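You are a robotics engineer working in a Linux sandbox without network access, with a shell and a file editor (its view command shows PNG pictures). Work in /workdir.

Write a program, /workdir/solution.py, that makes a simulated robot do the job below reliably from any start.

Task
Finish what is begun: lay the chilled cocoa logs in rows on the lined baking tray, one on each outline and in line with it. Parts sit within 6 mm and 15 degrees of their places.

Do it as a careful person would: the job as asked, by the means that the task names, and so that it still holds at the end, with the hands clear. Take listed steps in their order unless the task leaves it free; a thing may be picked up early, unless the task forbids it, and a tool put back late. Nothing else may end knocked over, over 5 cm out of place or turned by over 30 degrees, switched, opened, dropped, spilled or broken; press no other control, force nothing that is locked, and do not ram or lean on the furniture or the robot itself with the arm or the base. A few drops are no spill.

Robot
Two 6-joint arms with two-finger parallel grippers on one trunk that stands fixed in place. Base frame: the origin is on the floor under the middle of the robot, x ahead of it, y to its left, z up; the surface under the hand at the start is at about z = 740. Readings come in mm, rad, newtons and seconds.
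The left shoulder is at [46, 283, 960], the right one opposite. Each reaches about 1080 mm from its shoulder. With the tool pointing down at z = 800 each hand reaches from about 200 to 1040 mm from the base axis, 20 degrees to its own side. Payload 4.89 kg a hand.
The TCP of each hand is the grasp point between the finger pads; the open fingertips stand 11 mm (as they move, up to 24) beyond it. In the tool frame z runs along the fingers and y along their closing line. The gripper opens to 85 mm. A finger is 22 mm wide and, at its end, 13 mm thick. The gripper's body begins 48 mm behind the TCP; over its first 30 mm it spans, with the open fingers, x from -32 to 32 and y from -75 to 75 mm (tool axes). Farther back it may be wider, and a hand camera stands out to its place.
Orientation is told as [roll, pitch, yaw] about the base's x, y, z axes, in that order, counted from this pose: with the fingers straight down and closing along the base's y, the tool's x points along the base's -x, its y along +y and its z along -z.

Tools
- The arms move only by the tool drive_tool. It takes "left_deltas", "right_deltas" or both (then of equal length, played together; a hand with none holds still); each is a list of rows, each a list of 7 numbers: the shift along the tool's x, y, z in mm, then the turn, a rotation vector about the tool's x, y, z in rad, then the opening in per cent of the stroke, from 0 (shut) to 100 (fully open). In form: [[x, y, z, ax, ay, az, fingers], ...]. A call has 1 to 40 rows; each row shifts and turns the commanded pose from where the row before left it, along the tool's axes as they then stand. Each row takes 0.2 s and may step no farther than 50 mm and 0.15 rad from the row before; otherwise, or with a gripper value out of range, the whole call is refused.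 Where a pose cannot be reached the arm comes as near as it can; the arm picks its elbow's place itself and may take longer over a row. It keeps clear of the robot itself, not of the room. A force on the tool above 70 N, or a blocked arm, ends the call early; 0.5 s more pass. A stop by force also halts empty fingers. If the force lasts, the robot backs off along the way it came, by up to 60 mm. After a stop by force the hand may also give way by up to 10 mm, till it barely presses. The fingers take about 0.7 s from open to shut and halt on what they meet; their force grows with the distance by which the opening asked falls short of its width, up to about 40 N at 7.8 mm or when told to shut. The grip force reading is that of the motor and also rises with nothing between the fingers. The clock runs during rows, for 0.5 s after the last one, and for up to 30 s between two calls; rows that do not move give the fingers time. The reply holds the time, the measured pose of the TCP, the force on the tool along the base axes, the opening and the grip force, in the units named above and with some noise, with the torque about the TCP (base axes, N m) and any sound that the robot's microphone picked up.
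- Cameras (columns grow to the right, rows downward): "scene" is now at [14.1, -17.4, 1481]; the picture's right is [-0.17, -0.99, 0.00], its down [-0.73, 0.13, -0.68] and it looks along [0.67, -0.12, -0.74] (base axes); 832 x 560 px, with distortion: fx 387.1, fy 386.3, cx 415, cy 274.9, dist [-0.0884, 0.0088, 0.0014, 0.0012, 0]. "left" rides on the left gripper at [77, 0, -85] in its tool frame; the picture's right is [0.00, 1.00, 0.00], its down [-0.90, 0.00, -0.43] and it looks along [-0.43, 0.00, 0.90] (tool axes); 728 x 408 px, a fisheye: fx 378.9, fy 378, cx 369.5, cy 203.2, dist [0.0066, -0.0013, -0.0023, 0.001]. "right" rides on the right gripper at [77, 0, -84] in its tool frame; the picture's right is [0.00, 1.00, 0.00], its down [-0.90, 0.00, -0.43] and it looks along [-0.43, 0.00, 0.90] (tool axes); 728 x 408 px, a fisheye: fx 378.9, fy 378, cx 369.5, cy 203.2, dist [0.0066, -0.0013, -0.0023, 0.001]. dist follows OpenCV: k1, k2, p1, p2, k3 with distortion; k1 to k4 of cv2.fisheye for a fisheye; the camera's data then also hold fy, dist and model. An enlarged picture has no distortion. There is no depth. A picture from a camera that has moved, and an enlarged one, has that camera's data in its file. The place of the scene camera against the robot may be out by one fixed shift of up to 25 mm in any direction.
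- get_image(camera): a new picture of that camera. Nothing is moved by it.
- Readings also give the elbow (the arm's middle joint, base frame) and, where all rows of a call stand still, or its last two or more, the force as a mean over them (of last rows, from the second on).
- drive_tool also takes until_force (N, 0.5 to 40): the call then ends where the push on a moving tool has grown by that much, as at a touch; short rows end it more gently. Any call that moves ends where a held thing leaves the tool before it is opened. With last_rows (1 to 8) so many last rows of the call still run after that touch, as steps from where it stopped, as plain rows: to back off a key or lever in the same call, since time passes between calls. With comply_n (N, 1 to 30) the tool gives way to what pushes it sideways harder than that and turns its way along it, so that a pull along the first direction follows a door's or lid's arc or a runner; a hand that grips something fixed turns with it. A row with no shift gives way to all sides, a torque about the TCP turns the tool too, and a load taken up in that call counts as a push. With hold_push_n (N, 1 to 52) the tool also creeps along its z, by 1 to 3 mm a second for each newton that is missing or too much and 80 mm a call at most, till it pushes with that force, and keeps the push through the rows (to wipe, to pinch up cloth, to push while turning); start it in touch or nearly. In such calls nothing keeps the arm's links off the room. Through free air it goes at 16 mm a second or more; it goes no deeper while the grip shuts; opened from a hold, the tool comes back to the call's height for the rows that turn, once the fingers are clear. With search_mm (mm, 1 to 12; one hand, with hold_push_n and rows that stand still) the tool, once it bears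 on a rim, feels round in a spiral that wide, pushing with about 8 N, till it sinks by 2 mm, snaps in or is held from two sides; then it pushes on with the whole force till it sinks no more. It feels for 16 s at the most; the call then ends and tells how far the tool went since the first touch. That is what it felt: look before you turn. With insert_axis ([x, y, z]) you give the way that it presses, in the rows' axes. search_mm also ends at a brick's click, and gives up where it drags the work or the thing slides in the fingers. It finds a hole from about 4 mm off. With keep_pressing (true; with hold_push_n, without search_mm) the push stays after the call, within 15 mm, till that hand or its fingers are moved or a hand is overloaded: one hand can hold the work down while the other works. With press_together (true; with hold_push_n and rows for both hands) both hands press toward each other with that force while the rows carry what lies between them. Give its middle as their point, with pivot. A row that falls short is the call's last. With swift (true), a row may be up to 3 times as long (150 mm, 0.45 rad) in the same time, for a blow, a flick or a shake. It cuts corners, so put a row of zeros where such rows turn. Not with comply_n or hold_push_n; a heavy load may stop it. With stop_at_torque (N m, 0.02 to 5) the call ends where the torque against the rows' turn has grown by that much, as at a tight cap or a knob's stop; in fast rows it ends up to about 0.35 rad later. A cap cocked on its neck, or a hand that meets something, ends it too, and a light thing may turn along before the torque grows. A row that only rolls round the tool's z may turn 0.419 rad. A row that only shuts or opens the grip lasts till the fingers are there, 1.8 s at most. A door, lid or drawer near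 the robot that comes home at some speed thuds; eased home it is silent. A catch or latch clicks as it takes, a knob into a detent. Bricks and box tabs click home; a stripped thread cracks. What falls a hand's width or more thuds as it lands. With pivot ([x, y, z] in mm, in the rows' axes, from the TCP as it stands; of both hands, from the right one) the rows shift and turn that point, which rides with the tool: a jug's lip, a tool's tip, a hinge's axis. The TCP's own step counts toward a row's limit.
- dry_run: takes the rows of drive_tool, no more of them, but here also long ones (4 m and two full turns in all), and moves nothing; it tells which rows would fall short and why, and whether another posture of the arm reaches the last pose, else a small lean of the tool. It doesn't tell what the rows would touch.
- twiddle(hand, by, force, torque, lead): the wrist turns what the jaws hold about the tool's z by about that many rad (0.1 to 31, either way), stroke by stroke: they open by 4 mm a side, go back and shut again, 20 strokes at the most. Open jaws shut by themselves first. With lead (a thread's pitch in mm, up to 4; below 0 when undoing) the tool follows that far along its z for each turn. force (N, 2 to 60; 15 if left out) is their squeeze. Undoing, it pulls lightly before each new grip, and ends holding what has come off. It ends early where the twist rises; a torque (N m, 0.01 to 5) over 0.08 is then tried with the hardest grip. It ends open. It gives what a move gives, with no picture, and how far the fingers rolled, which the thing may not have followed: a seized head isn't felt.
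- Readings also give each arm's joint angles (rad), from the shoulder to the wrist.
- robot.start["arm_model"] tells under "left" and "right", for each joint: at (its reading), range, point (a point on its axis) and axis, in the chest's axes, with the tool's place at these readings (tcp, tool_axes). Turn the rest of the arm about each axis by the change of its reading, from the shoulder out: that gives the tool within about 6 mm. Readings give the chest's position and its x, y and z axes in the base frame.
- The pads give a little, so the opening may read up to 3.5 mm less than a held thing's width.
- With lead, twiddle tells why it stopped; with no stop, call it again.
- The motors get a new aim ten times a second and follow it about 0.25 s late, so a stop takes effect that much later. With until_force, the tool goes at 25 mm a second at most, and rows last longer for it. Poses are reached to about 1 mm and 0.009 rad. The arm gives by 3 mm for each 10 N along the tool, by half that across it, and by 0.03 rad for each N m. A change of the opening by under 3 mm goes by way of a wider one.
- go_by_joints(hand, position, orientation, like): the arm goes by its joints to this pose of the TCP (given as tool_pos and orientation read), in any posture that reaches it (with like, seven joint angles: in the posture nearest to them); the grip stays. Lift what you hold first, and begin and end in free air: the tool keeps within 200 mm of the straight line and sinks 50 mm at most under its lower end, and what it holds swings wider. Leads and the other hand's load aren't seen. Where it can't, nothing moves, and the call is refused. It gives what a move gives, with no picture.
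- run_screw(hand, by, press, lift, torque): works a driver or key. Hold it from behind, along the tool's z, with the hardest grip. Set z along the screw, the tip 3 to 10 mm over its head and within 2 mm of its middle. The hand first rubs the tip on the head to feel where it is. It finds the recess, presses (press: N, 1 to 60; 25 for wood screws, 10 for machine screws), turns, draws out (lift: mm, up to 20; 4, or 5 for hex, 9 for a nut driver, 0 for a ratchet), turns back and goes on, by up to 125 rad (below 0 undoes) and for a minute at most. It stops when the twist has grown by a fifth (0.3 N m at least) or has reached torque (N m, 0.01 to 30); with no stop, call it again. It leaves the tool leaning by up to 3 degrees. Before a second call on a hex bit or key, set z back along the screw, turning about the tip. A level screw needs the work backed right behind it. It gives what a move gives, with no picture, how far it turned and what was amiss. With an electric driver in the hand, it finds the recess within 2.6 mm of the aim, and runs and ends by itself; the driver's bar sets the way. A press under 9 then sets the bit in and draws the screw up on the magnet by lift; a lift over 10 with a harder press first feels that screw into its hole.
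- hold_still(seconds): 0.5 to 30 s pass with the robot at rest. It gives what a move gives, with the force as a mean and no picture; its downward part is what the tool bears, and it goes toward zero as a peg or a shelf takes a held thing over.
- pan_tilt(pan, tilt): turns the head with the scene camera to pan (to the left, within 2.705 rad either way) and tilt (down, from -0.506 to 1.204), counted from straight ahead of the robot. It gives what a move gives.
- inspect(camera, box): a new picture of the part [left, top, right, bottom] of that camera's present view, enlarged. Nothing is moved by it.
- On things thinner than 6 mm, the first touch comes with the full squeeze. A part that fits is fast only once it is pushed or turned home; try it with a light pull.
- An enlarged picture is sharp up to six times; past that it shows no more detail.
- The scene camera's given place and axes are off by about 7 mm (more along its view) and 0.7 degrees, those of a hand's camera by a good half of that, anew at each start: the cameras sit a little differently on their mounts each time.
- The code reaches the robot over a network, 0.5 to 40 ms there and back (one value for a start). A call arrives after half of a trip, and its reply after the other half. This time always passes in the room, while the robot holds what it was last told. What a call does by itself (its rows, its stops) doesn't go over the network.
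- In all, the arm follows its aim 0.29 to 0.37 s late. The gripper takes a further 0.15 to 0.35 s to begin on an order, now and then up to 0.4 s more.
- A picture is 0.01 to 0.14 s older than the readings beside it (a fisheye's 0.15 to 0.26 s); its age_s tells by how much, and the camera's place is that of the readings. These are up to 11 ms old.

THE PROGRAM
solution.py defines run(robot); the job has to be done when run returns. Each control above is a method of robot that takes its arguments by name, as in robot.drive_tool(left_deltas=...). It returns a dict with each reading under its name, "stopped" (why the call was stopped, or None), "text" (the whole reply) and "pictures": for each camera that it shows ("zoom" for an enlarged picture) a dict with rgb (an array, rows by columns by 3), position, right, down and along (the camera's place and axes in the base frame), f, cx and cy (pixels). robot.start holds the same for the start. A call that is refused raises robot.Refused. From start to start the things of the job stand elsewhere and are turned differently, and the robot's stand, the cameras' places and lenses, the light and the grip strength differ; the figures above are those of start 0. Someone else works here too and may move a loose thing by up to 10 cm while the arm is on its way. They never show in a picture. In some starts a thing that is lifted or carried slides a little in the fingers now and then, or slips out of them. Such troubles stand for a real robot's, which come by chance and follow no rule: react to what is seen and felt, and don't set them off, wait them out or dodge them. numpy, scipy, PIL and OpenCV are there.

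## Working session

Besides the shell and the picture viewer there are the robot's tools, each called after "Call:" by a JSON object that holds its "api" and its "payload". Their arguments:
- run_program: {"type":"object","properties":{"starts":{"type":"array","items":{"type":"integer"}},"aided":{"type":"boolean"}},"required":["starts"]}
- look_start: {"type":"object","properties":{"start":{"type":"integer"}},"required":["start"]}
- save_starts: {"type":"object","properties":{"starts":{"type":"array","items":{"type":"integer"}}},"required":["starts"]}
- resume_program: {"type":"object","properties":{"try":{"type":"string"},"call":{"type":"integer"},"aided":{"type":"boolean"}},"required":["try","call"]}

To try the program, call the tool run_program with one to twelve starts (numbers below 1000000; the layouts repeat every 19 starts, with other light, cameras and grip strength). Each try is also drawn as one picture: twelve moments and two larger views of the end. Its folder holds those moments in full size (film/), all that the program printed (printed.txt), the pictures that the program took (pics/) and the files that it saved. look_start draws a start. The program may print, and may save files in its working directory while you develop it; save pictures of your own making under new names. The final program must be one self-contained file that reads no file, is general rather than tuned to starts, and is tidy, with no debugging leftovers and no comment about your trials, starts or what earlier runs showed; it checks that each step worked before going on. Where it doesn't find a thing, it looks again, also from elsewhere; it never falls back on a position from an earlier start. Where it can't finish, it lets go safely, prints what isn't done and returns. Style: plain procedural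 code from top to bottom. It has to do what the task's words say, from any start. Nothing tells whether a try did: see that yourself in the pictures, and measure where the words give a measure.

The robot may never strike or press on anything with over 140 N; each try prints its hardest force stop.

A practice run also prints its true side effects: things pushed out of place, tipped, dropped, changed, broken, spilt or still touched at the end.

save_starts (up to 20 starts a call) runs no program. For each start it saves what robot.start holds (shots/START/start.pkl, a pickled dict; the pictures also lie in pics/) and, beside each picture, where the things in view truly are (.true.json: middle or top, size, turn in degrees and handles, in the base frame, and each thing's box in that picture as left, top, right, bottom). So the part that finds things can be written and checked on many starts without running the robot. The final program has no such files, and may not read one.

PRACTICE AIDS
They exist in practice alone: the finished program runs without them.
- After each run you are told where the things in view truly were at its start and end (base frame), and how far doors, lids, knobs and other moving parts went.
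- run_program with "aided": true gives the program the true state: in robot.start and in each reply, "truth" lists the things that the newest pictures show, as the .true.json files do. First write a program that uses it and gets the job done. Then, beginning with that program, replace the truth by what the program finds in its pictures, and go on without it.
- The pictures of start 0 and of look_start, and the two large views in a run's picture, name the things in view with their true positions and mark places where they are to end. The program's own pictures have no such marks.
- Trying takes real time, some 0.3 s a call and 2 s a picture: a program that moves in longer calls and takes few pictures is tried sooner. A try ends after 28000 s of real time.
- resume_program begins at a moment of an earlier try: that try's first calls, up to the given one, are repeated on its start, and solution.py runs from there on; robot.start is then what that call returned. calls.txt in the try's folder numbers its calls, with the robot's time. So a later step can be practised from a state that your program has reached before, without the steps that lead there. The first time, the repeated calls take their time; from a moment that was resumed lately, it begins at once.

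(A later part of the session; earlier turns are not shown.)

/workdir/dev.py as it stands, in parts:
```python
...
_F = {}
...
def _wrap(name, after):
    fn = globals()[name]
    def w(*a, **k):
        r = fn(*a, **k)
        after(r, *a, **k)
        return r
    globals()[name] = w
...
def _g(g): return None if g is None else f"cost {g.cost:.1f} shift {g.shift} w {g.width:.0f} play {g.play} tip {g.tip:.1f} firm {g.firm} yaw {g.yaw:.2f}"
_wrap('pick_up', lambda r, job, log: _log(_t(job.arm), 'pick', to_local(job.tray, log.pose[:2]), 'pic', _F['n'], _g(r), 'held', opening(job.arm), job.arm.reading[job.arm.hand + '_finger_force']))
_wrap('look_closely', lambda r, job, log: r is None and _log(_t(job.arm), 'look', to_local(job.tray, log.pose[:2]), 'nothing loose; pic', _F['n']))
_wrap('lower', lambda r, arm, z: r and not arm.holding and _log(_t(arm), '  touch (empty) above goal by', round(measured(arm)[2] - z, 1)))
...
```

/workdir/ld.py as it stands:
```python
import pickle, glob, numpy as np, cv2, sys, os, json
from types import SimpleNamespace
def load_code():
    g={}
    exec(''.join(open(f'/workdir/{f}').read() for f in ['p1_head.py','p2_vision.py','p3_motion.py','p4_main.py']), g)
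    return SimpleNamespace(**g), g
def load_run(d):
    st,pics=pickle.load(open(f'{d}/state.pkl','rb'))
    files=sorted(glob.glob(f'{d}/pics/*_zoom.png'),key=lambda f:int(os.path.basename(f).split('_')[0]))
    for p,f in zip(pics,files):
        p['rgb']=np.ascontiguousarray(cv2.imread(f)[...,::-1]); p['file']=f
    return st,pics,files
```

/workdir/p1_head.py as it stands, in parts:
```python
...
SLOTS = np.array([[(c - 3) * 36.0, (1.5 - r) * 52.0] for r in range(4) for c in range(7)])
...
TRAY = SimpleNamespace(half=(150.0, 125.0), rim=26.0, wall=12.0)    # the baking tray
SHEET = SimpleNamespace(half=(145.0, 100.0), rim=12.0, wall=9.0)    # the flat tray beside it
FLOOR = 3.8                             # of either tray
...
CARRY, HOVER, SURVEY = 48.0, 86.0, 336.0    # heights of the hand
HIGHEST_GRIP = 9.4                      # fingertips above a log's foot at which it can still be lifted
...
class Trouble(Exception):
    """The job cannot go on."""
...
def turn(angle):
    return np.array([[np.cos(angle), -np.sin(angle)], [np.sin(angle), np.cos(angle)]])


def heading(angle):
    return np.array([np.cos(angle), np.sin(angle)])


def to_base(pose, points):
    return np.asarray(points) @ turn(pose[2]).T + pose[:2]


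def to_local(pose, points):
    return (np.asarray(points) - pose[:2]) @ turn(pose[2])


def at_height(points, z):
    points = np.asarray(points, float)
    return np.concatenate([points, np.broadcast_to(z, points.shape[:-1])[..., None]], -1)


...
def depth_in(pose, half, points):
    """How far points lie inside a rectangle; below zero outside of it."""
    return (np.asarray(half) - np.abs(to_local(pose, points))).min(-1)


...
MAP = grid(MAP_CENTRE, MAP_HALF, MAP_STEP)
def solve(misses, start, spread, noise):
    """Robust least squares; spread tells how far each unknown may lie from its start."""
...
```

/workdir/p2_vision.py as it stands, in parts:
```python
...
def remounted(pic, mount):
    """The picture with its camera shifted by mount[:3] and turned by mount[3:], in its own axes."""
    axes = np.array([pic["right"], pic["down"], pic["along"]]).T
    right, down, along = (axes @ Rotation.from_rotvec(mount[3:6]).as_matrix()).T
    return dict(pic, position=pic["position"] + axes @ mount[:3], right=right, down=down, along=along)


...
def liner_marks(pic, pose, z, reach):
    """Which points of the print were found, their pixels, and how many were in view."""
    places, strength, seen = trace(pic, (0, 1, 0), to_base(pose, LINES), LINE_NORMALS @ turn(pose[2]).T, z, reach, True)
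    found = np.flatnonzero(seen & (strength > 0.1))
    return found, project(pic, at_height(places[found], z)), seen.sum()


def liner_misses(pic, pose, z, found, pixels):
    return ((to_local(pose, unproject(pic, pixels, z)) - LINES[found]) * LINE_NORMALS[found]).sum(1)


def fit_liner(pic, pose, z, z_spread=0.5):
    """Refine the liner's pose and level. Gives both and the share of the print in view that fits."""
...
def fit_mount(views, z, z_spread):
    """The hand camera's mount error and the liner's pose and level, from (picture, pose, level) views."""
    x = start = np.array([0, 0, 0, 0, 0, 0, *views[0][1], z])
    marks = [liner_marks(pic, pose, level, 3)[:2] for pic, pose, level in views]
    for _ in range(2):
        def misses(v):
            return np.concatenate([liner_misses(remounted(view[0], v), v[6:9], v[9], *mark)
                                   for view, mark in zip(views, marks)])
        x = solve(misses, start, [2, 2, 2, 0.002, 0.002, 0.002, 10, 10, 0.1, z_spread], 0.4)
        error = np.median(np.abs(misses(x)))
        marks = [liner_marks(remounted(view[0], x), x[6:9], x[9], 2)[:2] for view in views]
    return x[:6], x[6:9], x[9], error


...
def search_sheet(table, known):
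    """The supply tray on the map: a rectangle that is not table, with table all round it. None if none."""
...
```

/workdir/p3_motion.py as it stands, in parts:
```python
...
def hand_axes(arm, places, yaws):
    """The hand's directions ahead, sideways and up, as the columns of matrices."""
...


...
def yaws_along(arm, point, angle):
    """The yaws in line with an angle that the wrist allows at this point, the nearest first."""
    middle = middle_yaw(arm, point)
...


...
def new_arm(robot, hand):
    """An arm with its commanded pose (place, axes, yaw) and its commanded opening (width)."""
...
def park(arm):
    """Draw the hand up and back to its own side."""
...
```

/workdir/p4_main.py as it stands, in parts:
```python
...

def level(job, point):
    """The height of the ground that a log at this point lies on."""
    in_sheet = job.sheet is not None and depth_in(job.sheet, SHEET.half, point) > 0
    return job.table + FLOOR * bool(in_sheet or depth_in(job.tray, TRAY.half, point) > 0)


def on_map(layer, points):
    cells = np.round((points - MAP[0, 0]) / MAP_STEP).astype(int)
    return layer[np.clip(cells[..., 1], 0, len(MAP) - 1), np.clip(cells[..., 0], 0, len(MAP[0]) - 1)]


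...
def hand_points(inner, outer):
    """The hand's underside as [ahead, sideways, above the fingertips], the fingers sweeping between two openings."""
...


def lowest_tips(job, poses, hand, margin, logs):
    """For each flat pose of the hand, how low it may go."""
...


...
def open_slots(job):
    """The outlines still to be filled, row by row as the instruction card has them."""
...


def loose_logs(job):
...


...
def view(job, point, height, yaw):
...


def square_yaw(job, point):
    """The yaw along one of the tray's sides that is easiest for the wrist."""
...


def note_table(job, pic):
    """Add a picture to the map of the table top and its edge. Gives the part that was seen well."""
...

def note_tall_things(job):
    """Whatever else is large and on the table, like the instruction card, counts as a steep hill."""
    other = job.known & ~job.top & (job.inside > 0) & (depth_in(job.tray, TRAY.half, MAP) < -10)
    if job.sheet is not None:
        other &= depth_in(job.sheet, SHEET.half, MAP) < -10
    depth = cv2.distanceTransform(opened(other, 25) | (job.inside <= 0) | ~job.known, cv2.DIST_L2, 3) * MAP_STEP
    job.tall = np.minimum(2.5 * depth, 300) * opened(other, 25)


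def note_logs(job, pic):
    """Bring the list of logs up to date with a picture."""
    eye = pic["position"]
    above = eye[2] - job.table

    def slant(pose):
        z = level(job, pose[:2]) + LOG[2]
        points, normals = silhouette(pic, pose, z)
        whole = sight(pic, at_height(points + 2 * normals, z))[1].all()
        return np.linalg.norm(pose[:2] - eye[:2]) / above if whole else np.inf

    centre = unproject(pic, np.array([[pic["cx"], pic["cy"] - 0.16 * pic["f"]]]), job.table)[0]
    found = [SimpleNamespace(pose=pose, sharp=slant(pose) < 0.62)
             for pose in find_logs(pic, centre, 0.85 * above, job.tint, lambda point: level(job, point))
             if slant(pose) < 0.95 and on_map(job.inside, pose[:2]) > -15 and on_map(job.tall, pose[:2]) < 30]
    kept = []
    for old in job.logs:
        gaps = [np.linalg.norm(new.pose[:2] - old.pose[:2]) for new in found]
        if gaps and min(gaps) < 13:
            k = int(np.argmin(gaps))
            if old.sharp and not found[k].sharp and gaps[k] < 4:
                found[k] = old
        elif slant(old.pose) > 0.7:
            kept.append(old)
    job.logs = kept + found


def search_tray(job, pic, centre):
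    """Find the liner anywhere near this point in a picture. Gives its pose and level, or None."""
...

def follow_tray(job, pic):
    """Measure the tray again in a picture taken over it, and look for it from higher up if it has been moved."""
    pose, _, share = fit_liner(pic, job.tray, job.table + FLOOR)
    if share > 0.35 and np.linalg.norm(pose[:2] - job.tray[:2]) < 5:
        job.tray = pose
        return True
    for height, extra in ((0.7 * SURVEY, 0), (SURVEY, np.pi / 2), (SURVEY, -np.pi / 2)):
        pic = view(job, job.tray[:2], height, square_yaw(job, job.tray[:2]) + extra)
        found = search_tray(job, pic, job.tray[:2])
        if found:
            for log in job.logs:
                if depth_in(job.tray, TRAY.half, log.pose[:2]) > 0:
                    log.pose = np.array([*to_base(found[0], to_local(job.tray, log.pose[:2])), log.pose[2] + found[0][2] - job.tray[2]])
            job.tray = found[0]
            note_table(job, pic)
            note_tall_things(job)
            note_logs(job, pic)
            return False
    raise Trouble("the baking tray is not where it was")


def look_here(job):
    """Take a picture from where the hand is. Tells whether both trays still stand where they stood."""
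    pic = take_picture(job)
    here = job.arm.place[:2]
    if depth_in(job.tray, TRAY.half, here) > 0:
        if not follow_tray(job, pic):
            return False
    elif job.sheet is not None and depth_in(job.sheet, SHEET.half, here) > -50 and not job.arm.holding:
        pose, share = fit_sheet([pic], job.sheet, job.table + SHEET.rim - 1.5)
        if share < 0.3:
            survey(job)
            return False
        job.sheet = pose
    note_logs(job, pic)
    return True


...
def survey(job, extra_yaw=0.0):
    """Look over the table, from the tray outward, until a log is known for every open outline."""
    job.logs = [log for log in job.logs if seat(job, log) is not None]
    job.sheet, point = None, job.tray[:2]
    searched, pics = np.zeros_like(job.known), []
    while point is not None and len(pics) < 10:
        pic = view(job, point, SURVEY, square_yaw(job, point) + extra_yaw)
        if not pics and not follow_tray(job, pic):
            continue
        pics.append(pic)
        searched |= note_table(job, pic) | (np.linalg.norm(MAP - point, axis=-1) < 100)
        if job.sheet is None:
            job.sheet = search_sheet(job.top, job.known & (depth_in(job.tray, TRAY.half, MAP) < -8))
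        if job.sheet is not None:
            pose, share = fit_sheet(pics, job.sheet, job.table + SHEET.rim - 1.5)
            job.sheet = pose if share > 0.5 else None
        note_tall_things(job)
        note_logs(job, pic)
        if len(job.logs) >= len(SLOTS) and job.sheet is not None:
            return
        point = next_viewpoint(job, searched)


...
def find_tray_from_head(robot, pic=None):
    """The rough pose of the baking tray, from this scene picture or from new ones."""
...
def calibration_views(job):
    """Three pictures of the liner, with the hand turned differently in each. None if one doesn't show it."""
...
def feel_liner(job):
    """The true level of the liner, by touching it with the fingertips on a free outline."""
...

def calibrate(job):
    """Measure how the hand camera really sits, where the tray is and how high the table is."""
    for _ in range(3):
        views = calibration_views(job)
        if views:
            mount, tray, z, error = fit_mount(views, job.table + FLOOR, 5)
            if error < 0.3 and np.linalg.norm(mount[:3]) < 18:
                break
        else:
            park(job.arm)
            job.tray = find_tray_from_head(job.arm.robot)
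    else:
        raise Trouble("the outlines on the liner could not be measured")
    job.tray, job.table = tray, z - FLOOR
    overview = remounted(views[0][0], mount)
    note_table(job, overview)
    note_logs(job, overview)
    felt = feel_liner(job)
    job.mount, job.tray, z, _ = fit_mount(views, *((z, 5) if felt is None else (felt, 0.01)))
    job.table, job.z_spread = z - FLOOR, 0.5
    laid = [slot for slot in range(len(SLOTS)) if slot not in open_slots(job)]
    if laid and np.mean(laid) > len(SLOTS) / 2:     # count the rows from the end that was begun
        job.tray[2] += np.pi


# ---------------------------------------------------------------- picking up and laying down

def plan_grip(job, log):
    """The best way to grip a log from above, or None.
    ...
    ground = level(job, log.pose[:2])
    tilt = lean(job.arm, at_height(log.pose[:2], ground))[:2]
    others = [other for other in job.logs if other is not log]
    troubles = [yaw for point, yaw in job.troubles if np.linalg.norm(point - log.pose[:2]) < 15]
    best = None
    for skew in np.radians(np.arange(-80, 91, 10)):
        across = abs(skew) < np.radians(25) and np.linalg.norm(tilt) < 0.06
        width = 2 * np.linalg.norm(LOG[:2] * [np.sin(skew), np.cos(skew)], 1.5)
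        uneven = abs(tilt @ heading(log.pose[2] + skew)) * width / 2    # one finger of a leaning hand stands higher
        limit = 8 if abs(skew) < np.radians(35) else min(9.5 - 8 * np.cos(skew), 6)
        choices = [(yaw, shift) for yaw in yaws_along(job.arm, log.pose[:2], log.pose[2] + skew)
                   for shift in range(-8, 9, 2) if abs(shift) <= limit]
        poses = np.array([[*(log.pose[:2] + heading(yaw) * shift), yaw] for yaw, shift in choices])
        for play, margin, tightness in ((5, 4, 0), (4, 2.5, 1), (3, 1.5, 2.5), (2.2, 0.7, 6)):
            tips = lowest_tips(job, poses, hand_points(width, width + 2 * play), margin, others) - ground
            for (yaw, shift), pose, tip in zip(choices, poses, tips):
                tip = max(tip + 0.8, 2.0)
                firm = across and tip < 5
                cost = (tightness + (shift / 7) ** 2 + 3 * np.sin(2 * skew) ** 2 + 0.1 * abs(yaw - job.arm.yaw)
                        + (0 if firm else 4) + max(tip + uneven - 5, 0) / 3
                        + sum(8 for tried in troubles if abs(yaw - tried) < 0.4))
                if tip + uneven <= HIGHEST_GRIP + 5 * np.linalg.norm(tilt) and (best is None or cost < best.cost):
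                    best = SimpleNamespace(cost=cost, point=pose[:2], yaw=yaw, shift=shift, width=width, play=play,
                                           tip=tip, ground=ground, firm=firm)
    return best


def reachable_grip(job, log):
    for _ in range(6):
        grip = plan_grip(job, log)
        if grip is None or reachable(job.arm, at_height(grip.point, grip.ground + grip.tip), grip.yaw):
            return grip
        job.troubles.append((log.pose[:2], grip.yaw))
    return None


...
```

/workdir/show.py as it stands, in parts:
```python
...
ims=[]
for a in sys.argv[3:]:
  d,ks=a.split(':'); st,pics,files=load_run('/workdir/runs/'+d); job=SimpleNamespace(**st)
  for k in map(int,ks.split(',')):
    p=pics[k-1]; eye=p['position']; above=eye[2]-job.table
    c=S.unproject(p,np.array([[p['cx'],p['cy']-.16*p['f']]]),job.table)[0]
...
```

View /tmp/a.png

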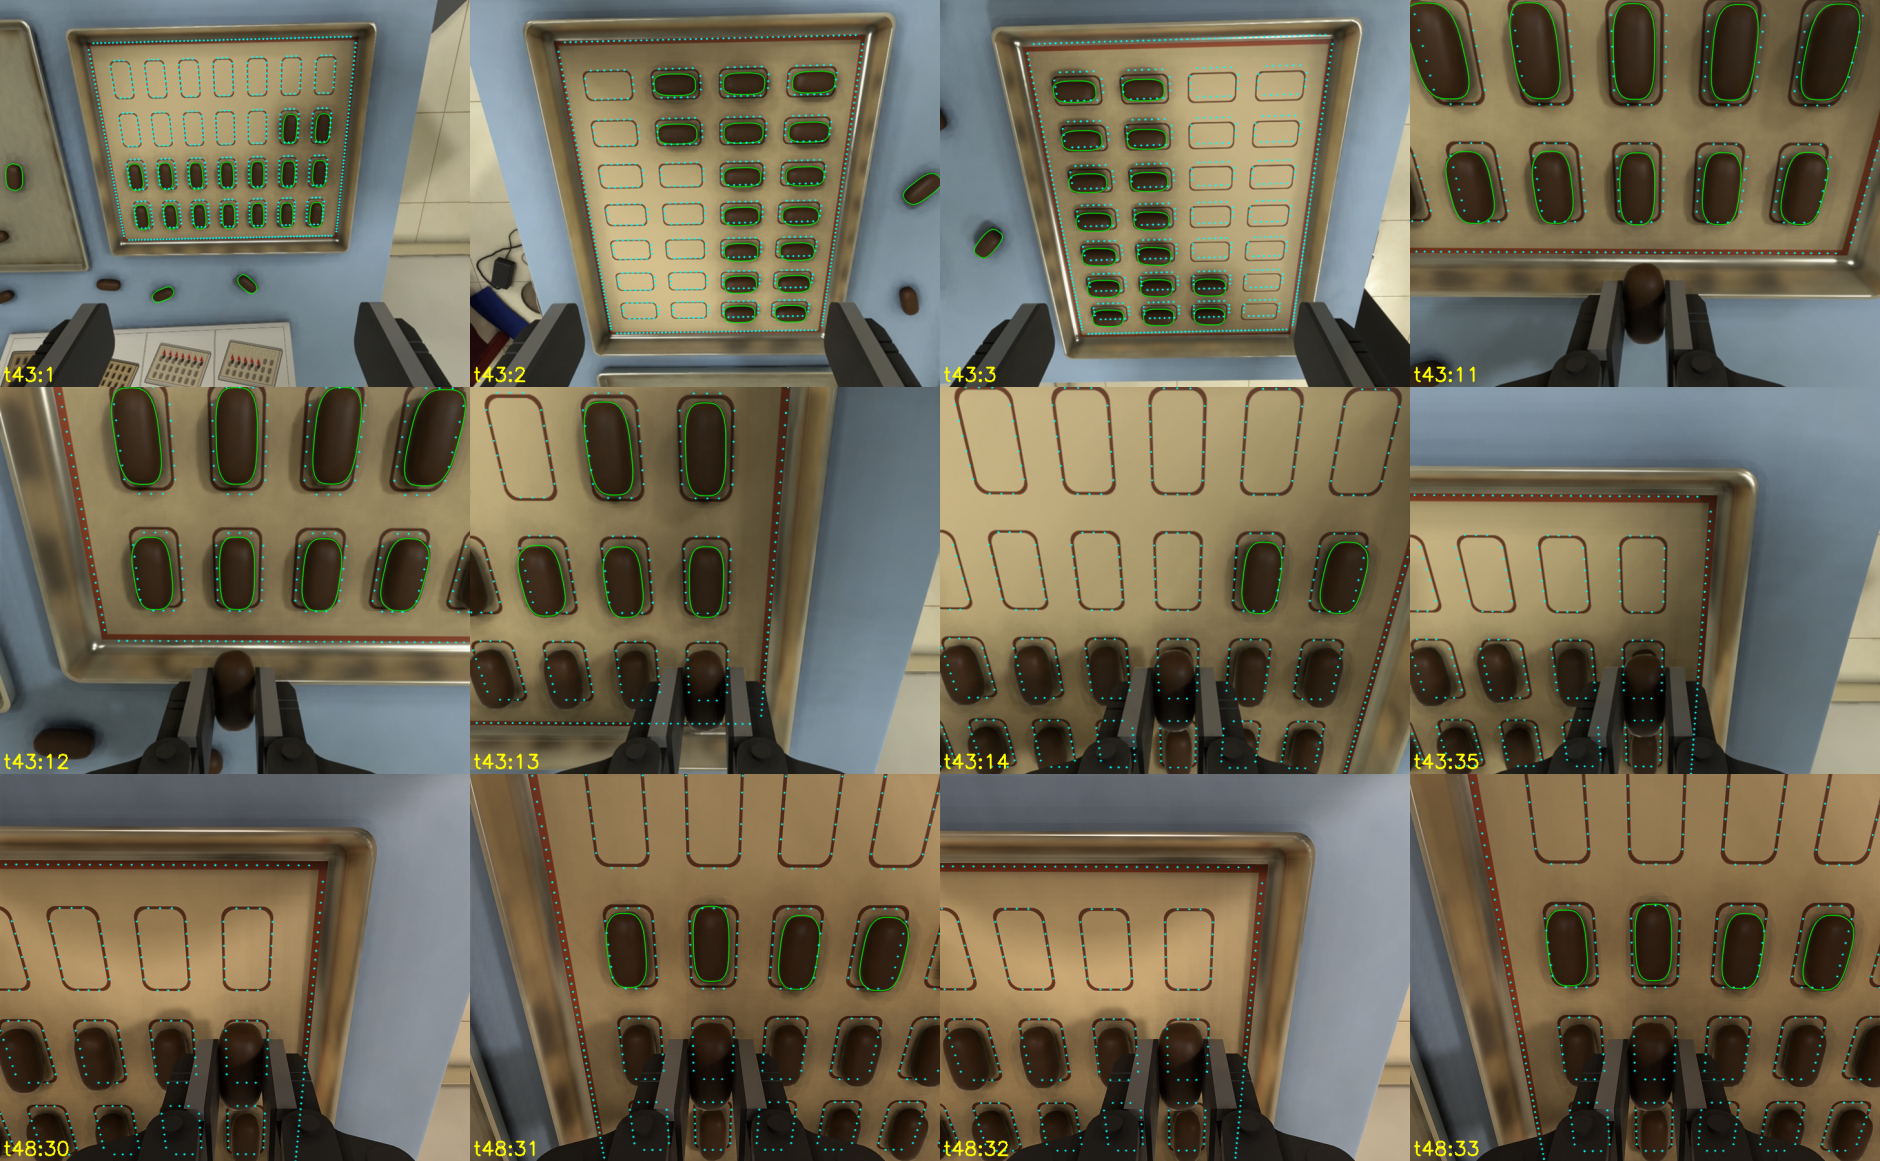

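```bash
cd /workdir; cat > t9.py <<'EOF'
import sys; sys.path.insert(0,'/workdir')
from ld import *
S,g=load_code()
np.set_printoptions(precision=2,suppress=True,linewidth=200)
for d in ['010_start43','010_start48','010_start38','010_start46']:
    st,pics,files=load_run('/workdir/runs/'+d); job=SimpleNamespace(**st); z=job.table+3.8
    pics=[S.remounted(p,job.mount) if k<3 else p for k,p in enumerate(pics[:45])]
    views=[];ks=[]
    for k,p in enumerate(pics):
        if k<4 or S.depth_in(job.tray,S.TRAY.half,p['tool'][0][:2])>0 and p['position'][2]<1000:
            pose,zz,sh=S.fit_liner(p,job.tray,z)
            if sh>.5: views.append((p,pose,zz));ks.append(k)
    def fit(vs,prior=0.006):
        x=np.array([0]*6+[*vs[0][1],z]); marks=[S.liner_marks(*v,3)[:2] for v in vs]
        f=lambda v: np.concatenate([S.liner_misses(S.remounted(w[0],v),v[6:9],v[9],*m) for w,m in zip(vs,marks)])
        x=S.solve(f,x,[4,4,4,prior,prior,prior,10,10,.1,.01],.4); return x,np.median(abs(f(x)))
    def rep(name,x):
        e=[]
        for p,pose,zz in views[4:]:
            q=S.remounted(p,x); po,_,_=S.fit_liner(q,pose,z,0.01); t=p['tool'][0][:2]
            e.append(S.to_local(po,t)-S.to_local(x[6:9],t))
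        e=np.linalg.norm(e,axis=1); print('  ',name,x[:3],np.degrees(x[3:6]),x[6:8],round(np.degrees(x[8]),2),'err at tcp',np.percentile(e,[50,100]))
    print(d,len(views))
    rep('as run',np.array([0]*6+[*fit(views[:3],1e-5)[0][6:]]))
    for name,vs in (('3',views[:3]),('3+1',views[:3]+views[5:6]),('3+2',views[:3]+views[5:8:2]),('all',views)):
        x,err=fit(vs); rep(f'{name} {err:.2f}',x)
EOF
python3 t9.py
```

```text
010_start43 30
   as run [0. 0. 0.] [0. 0. 0.] [584.98 -44.11] 315.76 err at tcp [1.43 3.05]
   3 0.15 [-0.41 -0.03 -0.02] [-0.    0.08 -0.11] [584.99 -44.11] 315.89 err at tcp [1.56 3.48]
   3+1 0.17 [ 2.34 -0.11  0.04] [-0.02 -0.44  0.52] [584.97 -44.14] 315.12 err at tcp [0.91 1.49]
   3+2 0.19 [ 2.46  0.71 -0.04] [ 0.11 -0.45  0.48] [584.91 -44.22] 315.15 err at tcp [0.43 1.06]
   all 0.12 [ 2.91  1.93 -0.1 ] [ 0.33 -0.55  0.61] [584.92 -44.11] 314.99 err at tcp [0.16 0.36]
010_start48 26
   as run [0. 0. 0.] [0. 0. 0.] [382.85  55.1 ] 269.99 err at tcp [0.27 0.52]
   3 0.15 [-0.32  0.01 -0.01] [ 0.    0.06 -0.05] [382.85  55.11] 270.06 err at tcp [0.41 0.67]
   3+1 0.13 [ 0.29 -0.11 -0.02] [-0.02 -0.06  0.05] [382.86  55.09] 269.94 err at tcp [0.2  0.38]
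   3+2 0.13 [ 0.25 -0.04 -0.06] [-0.01 -0.05  0.06] [382.85  55.1 ] 269.96 err at tcp [0.23 0.41]
   all 0.11 [ 0.73 -0.12 -0.09] [-0.02 -0.14  0.05] [382.9   55.13] 269.99 err at tcp [0.15 0.35]
010_start38 23
   as run [0. 0. 0.] [0. 0. 0.] [549.31 -79.31] 314.87 err at tcp [0.24 0.5 ]
   3 0.08 [ 0.12 -0.05  0.  ] [-0.01 -0.02  0.02] [549.31 -79.31] 314.85 err at tcp [0.25 0.52]
   3+1 0.08 [-0.14  0.11 -0.05] [ 0.02  0.03 -0.01] [549.3  -79.32] 314.89 err at tcp [0.25 0.5 ]
   3+2 0.09 [-0.48  0.03 -0.11] [ 0.    0.09 -0.05] [549.32 -79.3 ] 314.95 err at tcp [0.22 0.42]
   all 0.10 [-0.38 -0.06 -0.08] [-0.01  0.08 -0.12] [549.36 -79.29] 315.01 err at tcp [0.15 0.28]
010_start46 26
   as run [0. 0. 0.] [0. 0. 0.] [479.27  63.26] 314.9 err at tcp [0.31 0.58]
   3 0.10 [-0.35  0.12 -0.01] [ 0.02  0.07 -0.08] [479.27  63.24] 314.99 err at tcp [0.29 0.42]
   3+1 0.08 [-0.64  0.25  0.01] [ 0.04  0.12 -0.15] [479.27  63.22] 315.08 err at tcp [0.26 0.44]
   3+2 0.08 [-0.29  0.42  0.03] [ 0.07  0.06 -0.08] [479.25  63.21] 314.99 err at tcp [0.15 0.37]
   all 0.10 [-0.19  0.38  0.11] [ 0.06  0.04 -0.07] [479.21  63.2 ] 314.98 err at tcp [0.13 0.37]
```

```bash
cd /workdir; python3 - <<'EOF'
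s=open('p4_main.py').read()
def rep(a,b):
    global s
    assert s.count(a)==1,(s.count(a),a)
    s=s.replace(a,b)
def between(a,b,new):
    global s
    i=s.index(a); j=s.index(b,i); s=s[:i]+new+s[j:]
between('def level(','def on_map(','''def level(job, points):
    """The height of the ground that a log would lie on at these points."""
    in_sheet = job.sheet is not None and depth_in(job.sheet, SHEET.half, points) > 0
    return job.table + FLOOR * (in_sheet | (depth_in(job.tray, TRAY.half, points) > 0))


''')
rep('''def note_logs(job, pic):''','''def on_table(job, point):
    """Whether there is table or tray around this point, and not the card, the wall or the floor."""
    ring = point + 28 * heading(np.linspace(0, 2 * np.pi, 16, endpoint=False)).T
    return (on_map(job.top, ring) | (level(job, ring) > job.table)).mean() > 0.3 and on_map(job.tall, point) < 30


def note_logs(job, pic):''')
rep("if slant(pose) < 0.95 and on_map(job.inside, pose[:2]) > -15 and on_map(job.tall, pose[:2]) < 30]","if slant(pose) < 0.95 and on_table(job, pose[:2])]")
between('def follow_tray(','def look_here(','''def move_tray(job, pose):
    """Give the tray a new pose; the logs on it go along."""
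    for log in job.logs:
        if depth_in(job.tray, TRAY.half, log.pose[:2]) > 0:
            log.pose = np.array([*to_base(pose, to_local(job.tray, log.pose[:2])), log.pose[2] + pose[2] - job.tray[2]])
    job.tray = pose


def follow_tray(job, pic):
    """Measure the tray in a picture taken over it. Tells whether it is still there; if not, looks for it."""
    pose, _, share = fit_liner(pic, job.tray, job.table + FLOOR)
    if share > 0.35 and np.linalg.norm(pose[:2] - job.tray[:2]) < 5:
        move_tray(job, pose)
        return True
    for height, extra in ((0.7 * SURVEY, 0), (SURVEY, np.pi / 2), (SURVEY, -np.pi / 2)):
        pic = view(job, job.tray[:2], height, square_yaw(job, job.tray[:2]) + extra)
        found = search_tray(job, pic, job.tray[:2])
        if found:
            move_tray(job, found[0])
            note_table(job, pic)
            note_tall_things(job)
            note_logs(job, pic)
            return False
    raise Trouble("the baking tray is not where it was")


''')
rep('''        if job.sheet is None:
            job.sheet = search_sheet(job.top, job.known & (depth_in(job.tray, TRAY.half, MAP) < -8))
''','''        had_sheet = job.sheet is not None
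        if not had_sheet:
            job.sheet = search_sheet(job.top, job.known & (depth_in(job.tray, TRAY.half, MAP) < -8))
''')
rep('''        note_tall_things(job)
        note_logs(job, pic)
        if len(job.logs)''','''        note_tall_things(job)
        for each in pics if job.sheet is not None and not had_sheet else [pic]:
            note_logs(job, each)
        if len(job.logs)''')
between('def calibrate(','# ---------------------------------------------------------------- picking up','''def close_views(job):
    """Pictures of different parts of the liner from the working height."""
    yaw = square_yaw(job, job.tray[:2])
    views = []
    for point, extra in (((-70, 30), np.pi / 2), ((70, -30), np.pi / 2), ((0, -30), -np.pi / 2)):
        pic = view(job, to_base(job.tray, point), HOVER, yaw + extra)
        pose, z, share = fit_liner(pic, job.tray, job.table + FLOOR)
        if share > 0.4:
            views.append((pic, pose, z))
    return views


def calibrate(job):
    """Measure how the hand camera really sits, where the tray is and how high the table is."""
    for _ in range(3):
        views = calibration_views(job)
        if views:
            mount, tray, z, error = fit_mount(views, job.table + FLOOR, 5)
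            if error < 0.3 and np.linalg.norm(mount[:3]) < 22:
                break
        else:
            park(job.arm)
            job.tray = find_tray_from_head(job.arm.robot)
    else:
        raise Trouble("the outlines on the liner could not be measured")
    job.mount, job.tray, job.table, job.z_spread = mount, tray, z - FLOOR, 0.5
    views = [(remounted(pic, mount), tray, z) for pic, _, _ in views]
    note_table(job, views[0][0])
    note_logs(job, views[0][0])
    views += close_views(job)
    felt = feel_liner(job)
    mount, tray, z, _ = fit_mount(views, *((z, 5) if felt is None else (felt, 0.01)))
    job.mount, job.table = job.mount + mount, z - FLOOR
    move_tray(job, tray)
    laid = [slot for slot in range(len(SLOTS)) if slot not in open_slots(job)]
    if laid and np.mean(laid) > len(SLOTS) / 2:     # count the rows from the end that was begun
        job.tray[2] += np.pi


''')
between("        uneven = abs(tilt","def reachable_grip(","""        limit = 8 if abs(skew) < np.radians(35) else min(9.5 - 8 * np.cos(skew), 6)
        choices = [(yaw, shift) for yaw in yaws_along(job.arm, log.pose[:2], log.pose[2] + skew)
                   for shift in range(-8, 9, 2) if abs(shift) <= limit]
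        poses = np.array([[*(log.pose[:2] + heading(yaw) * shift), yaw] for yaw, shift in choices])
        for play, margin, tightness in ((5, 4, 0), (4, 2.5, 1), (3, 1.5, 2.5), (2.2, 0.7, 6)):
            tips = lowest_tips(job, poses, hand_points(width, width + 2 * play), margin, others) - ground
            for (yaw, shift), pose, tip in zip(choices, poses, tips):
                tip = max(tip + 0.8, 2.0)
                roll, pitch = tilt @ turn(yaw)
                hold = tip + abs(roll) * width / 2 + pitch * shift      # where the higher pad's edge meets the log
                firm = across and hold < 5
                cost = (tightness + (shift / 7) ** 2 + 3 * np.sin(2 * skew) ** 2 + 0.1 * abs(yaw - job.arm.yaw)
                        + (0 if firm else 4) + max(hold - 4, 0) * (width / 28) ** 2
                        + sum(8 for tried in troubles if abs(yaw - tried) < 0.4))
                if hold <= HIGHEST_GRIP and (best is None or cost < best.cost):
                    best = SimpleNamespace(cost=cost, point=pose[:2], yaw=yaw, shift=shift, width=width, play=play,
                                           tip=tip, ground=ground, firm=firm)
    return best


""")
open('p4_main.py','w').write(s)
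v=open('p2_vision.py').read()
v=v.replace("[2, 2, 2, 0.002, 0.002, 0.002, 10, 10, 0.1, z_spread]","[3, 3, 3, 0.004, 0.004, 0.004, 10, 10, 0.1, z_spread]")
open('p2_vision.py','w').write(v)
d=open('dev.py').read()
d=d.replace('''_wrap('look_closely',''','''def _rg(r, job, log): _F['grip'] = _g(r)
_wrap('reachable_grip', _rg)
_wrap('look_closely',''').replace("_F['n'], _g(r), 'held'","_F['n'], _g(r) if r else f\"None (planned {_F['grip']})\", 'held'")
open('dev.py','w').write(d)
EOF
python3 - <<'EOF'
import sys; sys.path.insert(0,'/workdir')
from ld import *
S,g=load_code()
np.set_printoptions(precision=2,suppress=True,linewidth=200)
st=pickle.load(open('/workdir/shots/10/start.pkl','rb'))
arm=S.new_arm(SimpleNamespace(start=st),'right')
stt,pics,_=load_run('/workdir/runs/008_start29'); job=SimpleNamespace(**stt); job.arm=arm; job.troubles=[]; job.tall=job.tall.astype(float)
for l in S.loose_logs(job):
    gr=S.plan_grip(job,l); print(l.pose, {k:np.round(v,2).tolist() for k,v in vars(gr).items()})
    A=S.hand_axes(arm,S.at_height(gr.point,740),gr.yaw); print('   pad edge at log', gr.tip+(A@[-gr.shift,gr.width/2,0])[2], gr.tip+(A@[-gr.shift,-gr.width/2,0])[2])
EOF
python3 show.py 4 470 010_start48:27,28,74,75,76,77,78,79,80,81,99,100
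```

```text
Traceback (most recent call last):
numpy._core._exceptions._UFuncOutputCastingError: Cannot cast ufunc 'multiply' output from dtype('float64') to dtype('bool') with casting rule 'same_kind'

During handling of the above exception, another exception occurred:

Traceback (most recent call last):
  File "<stdin>", line 9, in <module>
numpy._core._exceptions._UFuncOutputCastingError: Cannot cast ufunc 'multiply' output from dtype('float64') to dtype('bool') with casting rule 'same_kind'
```

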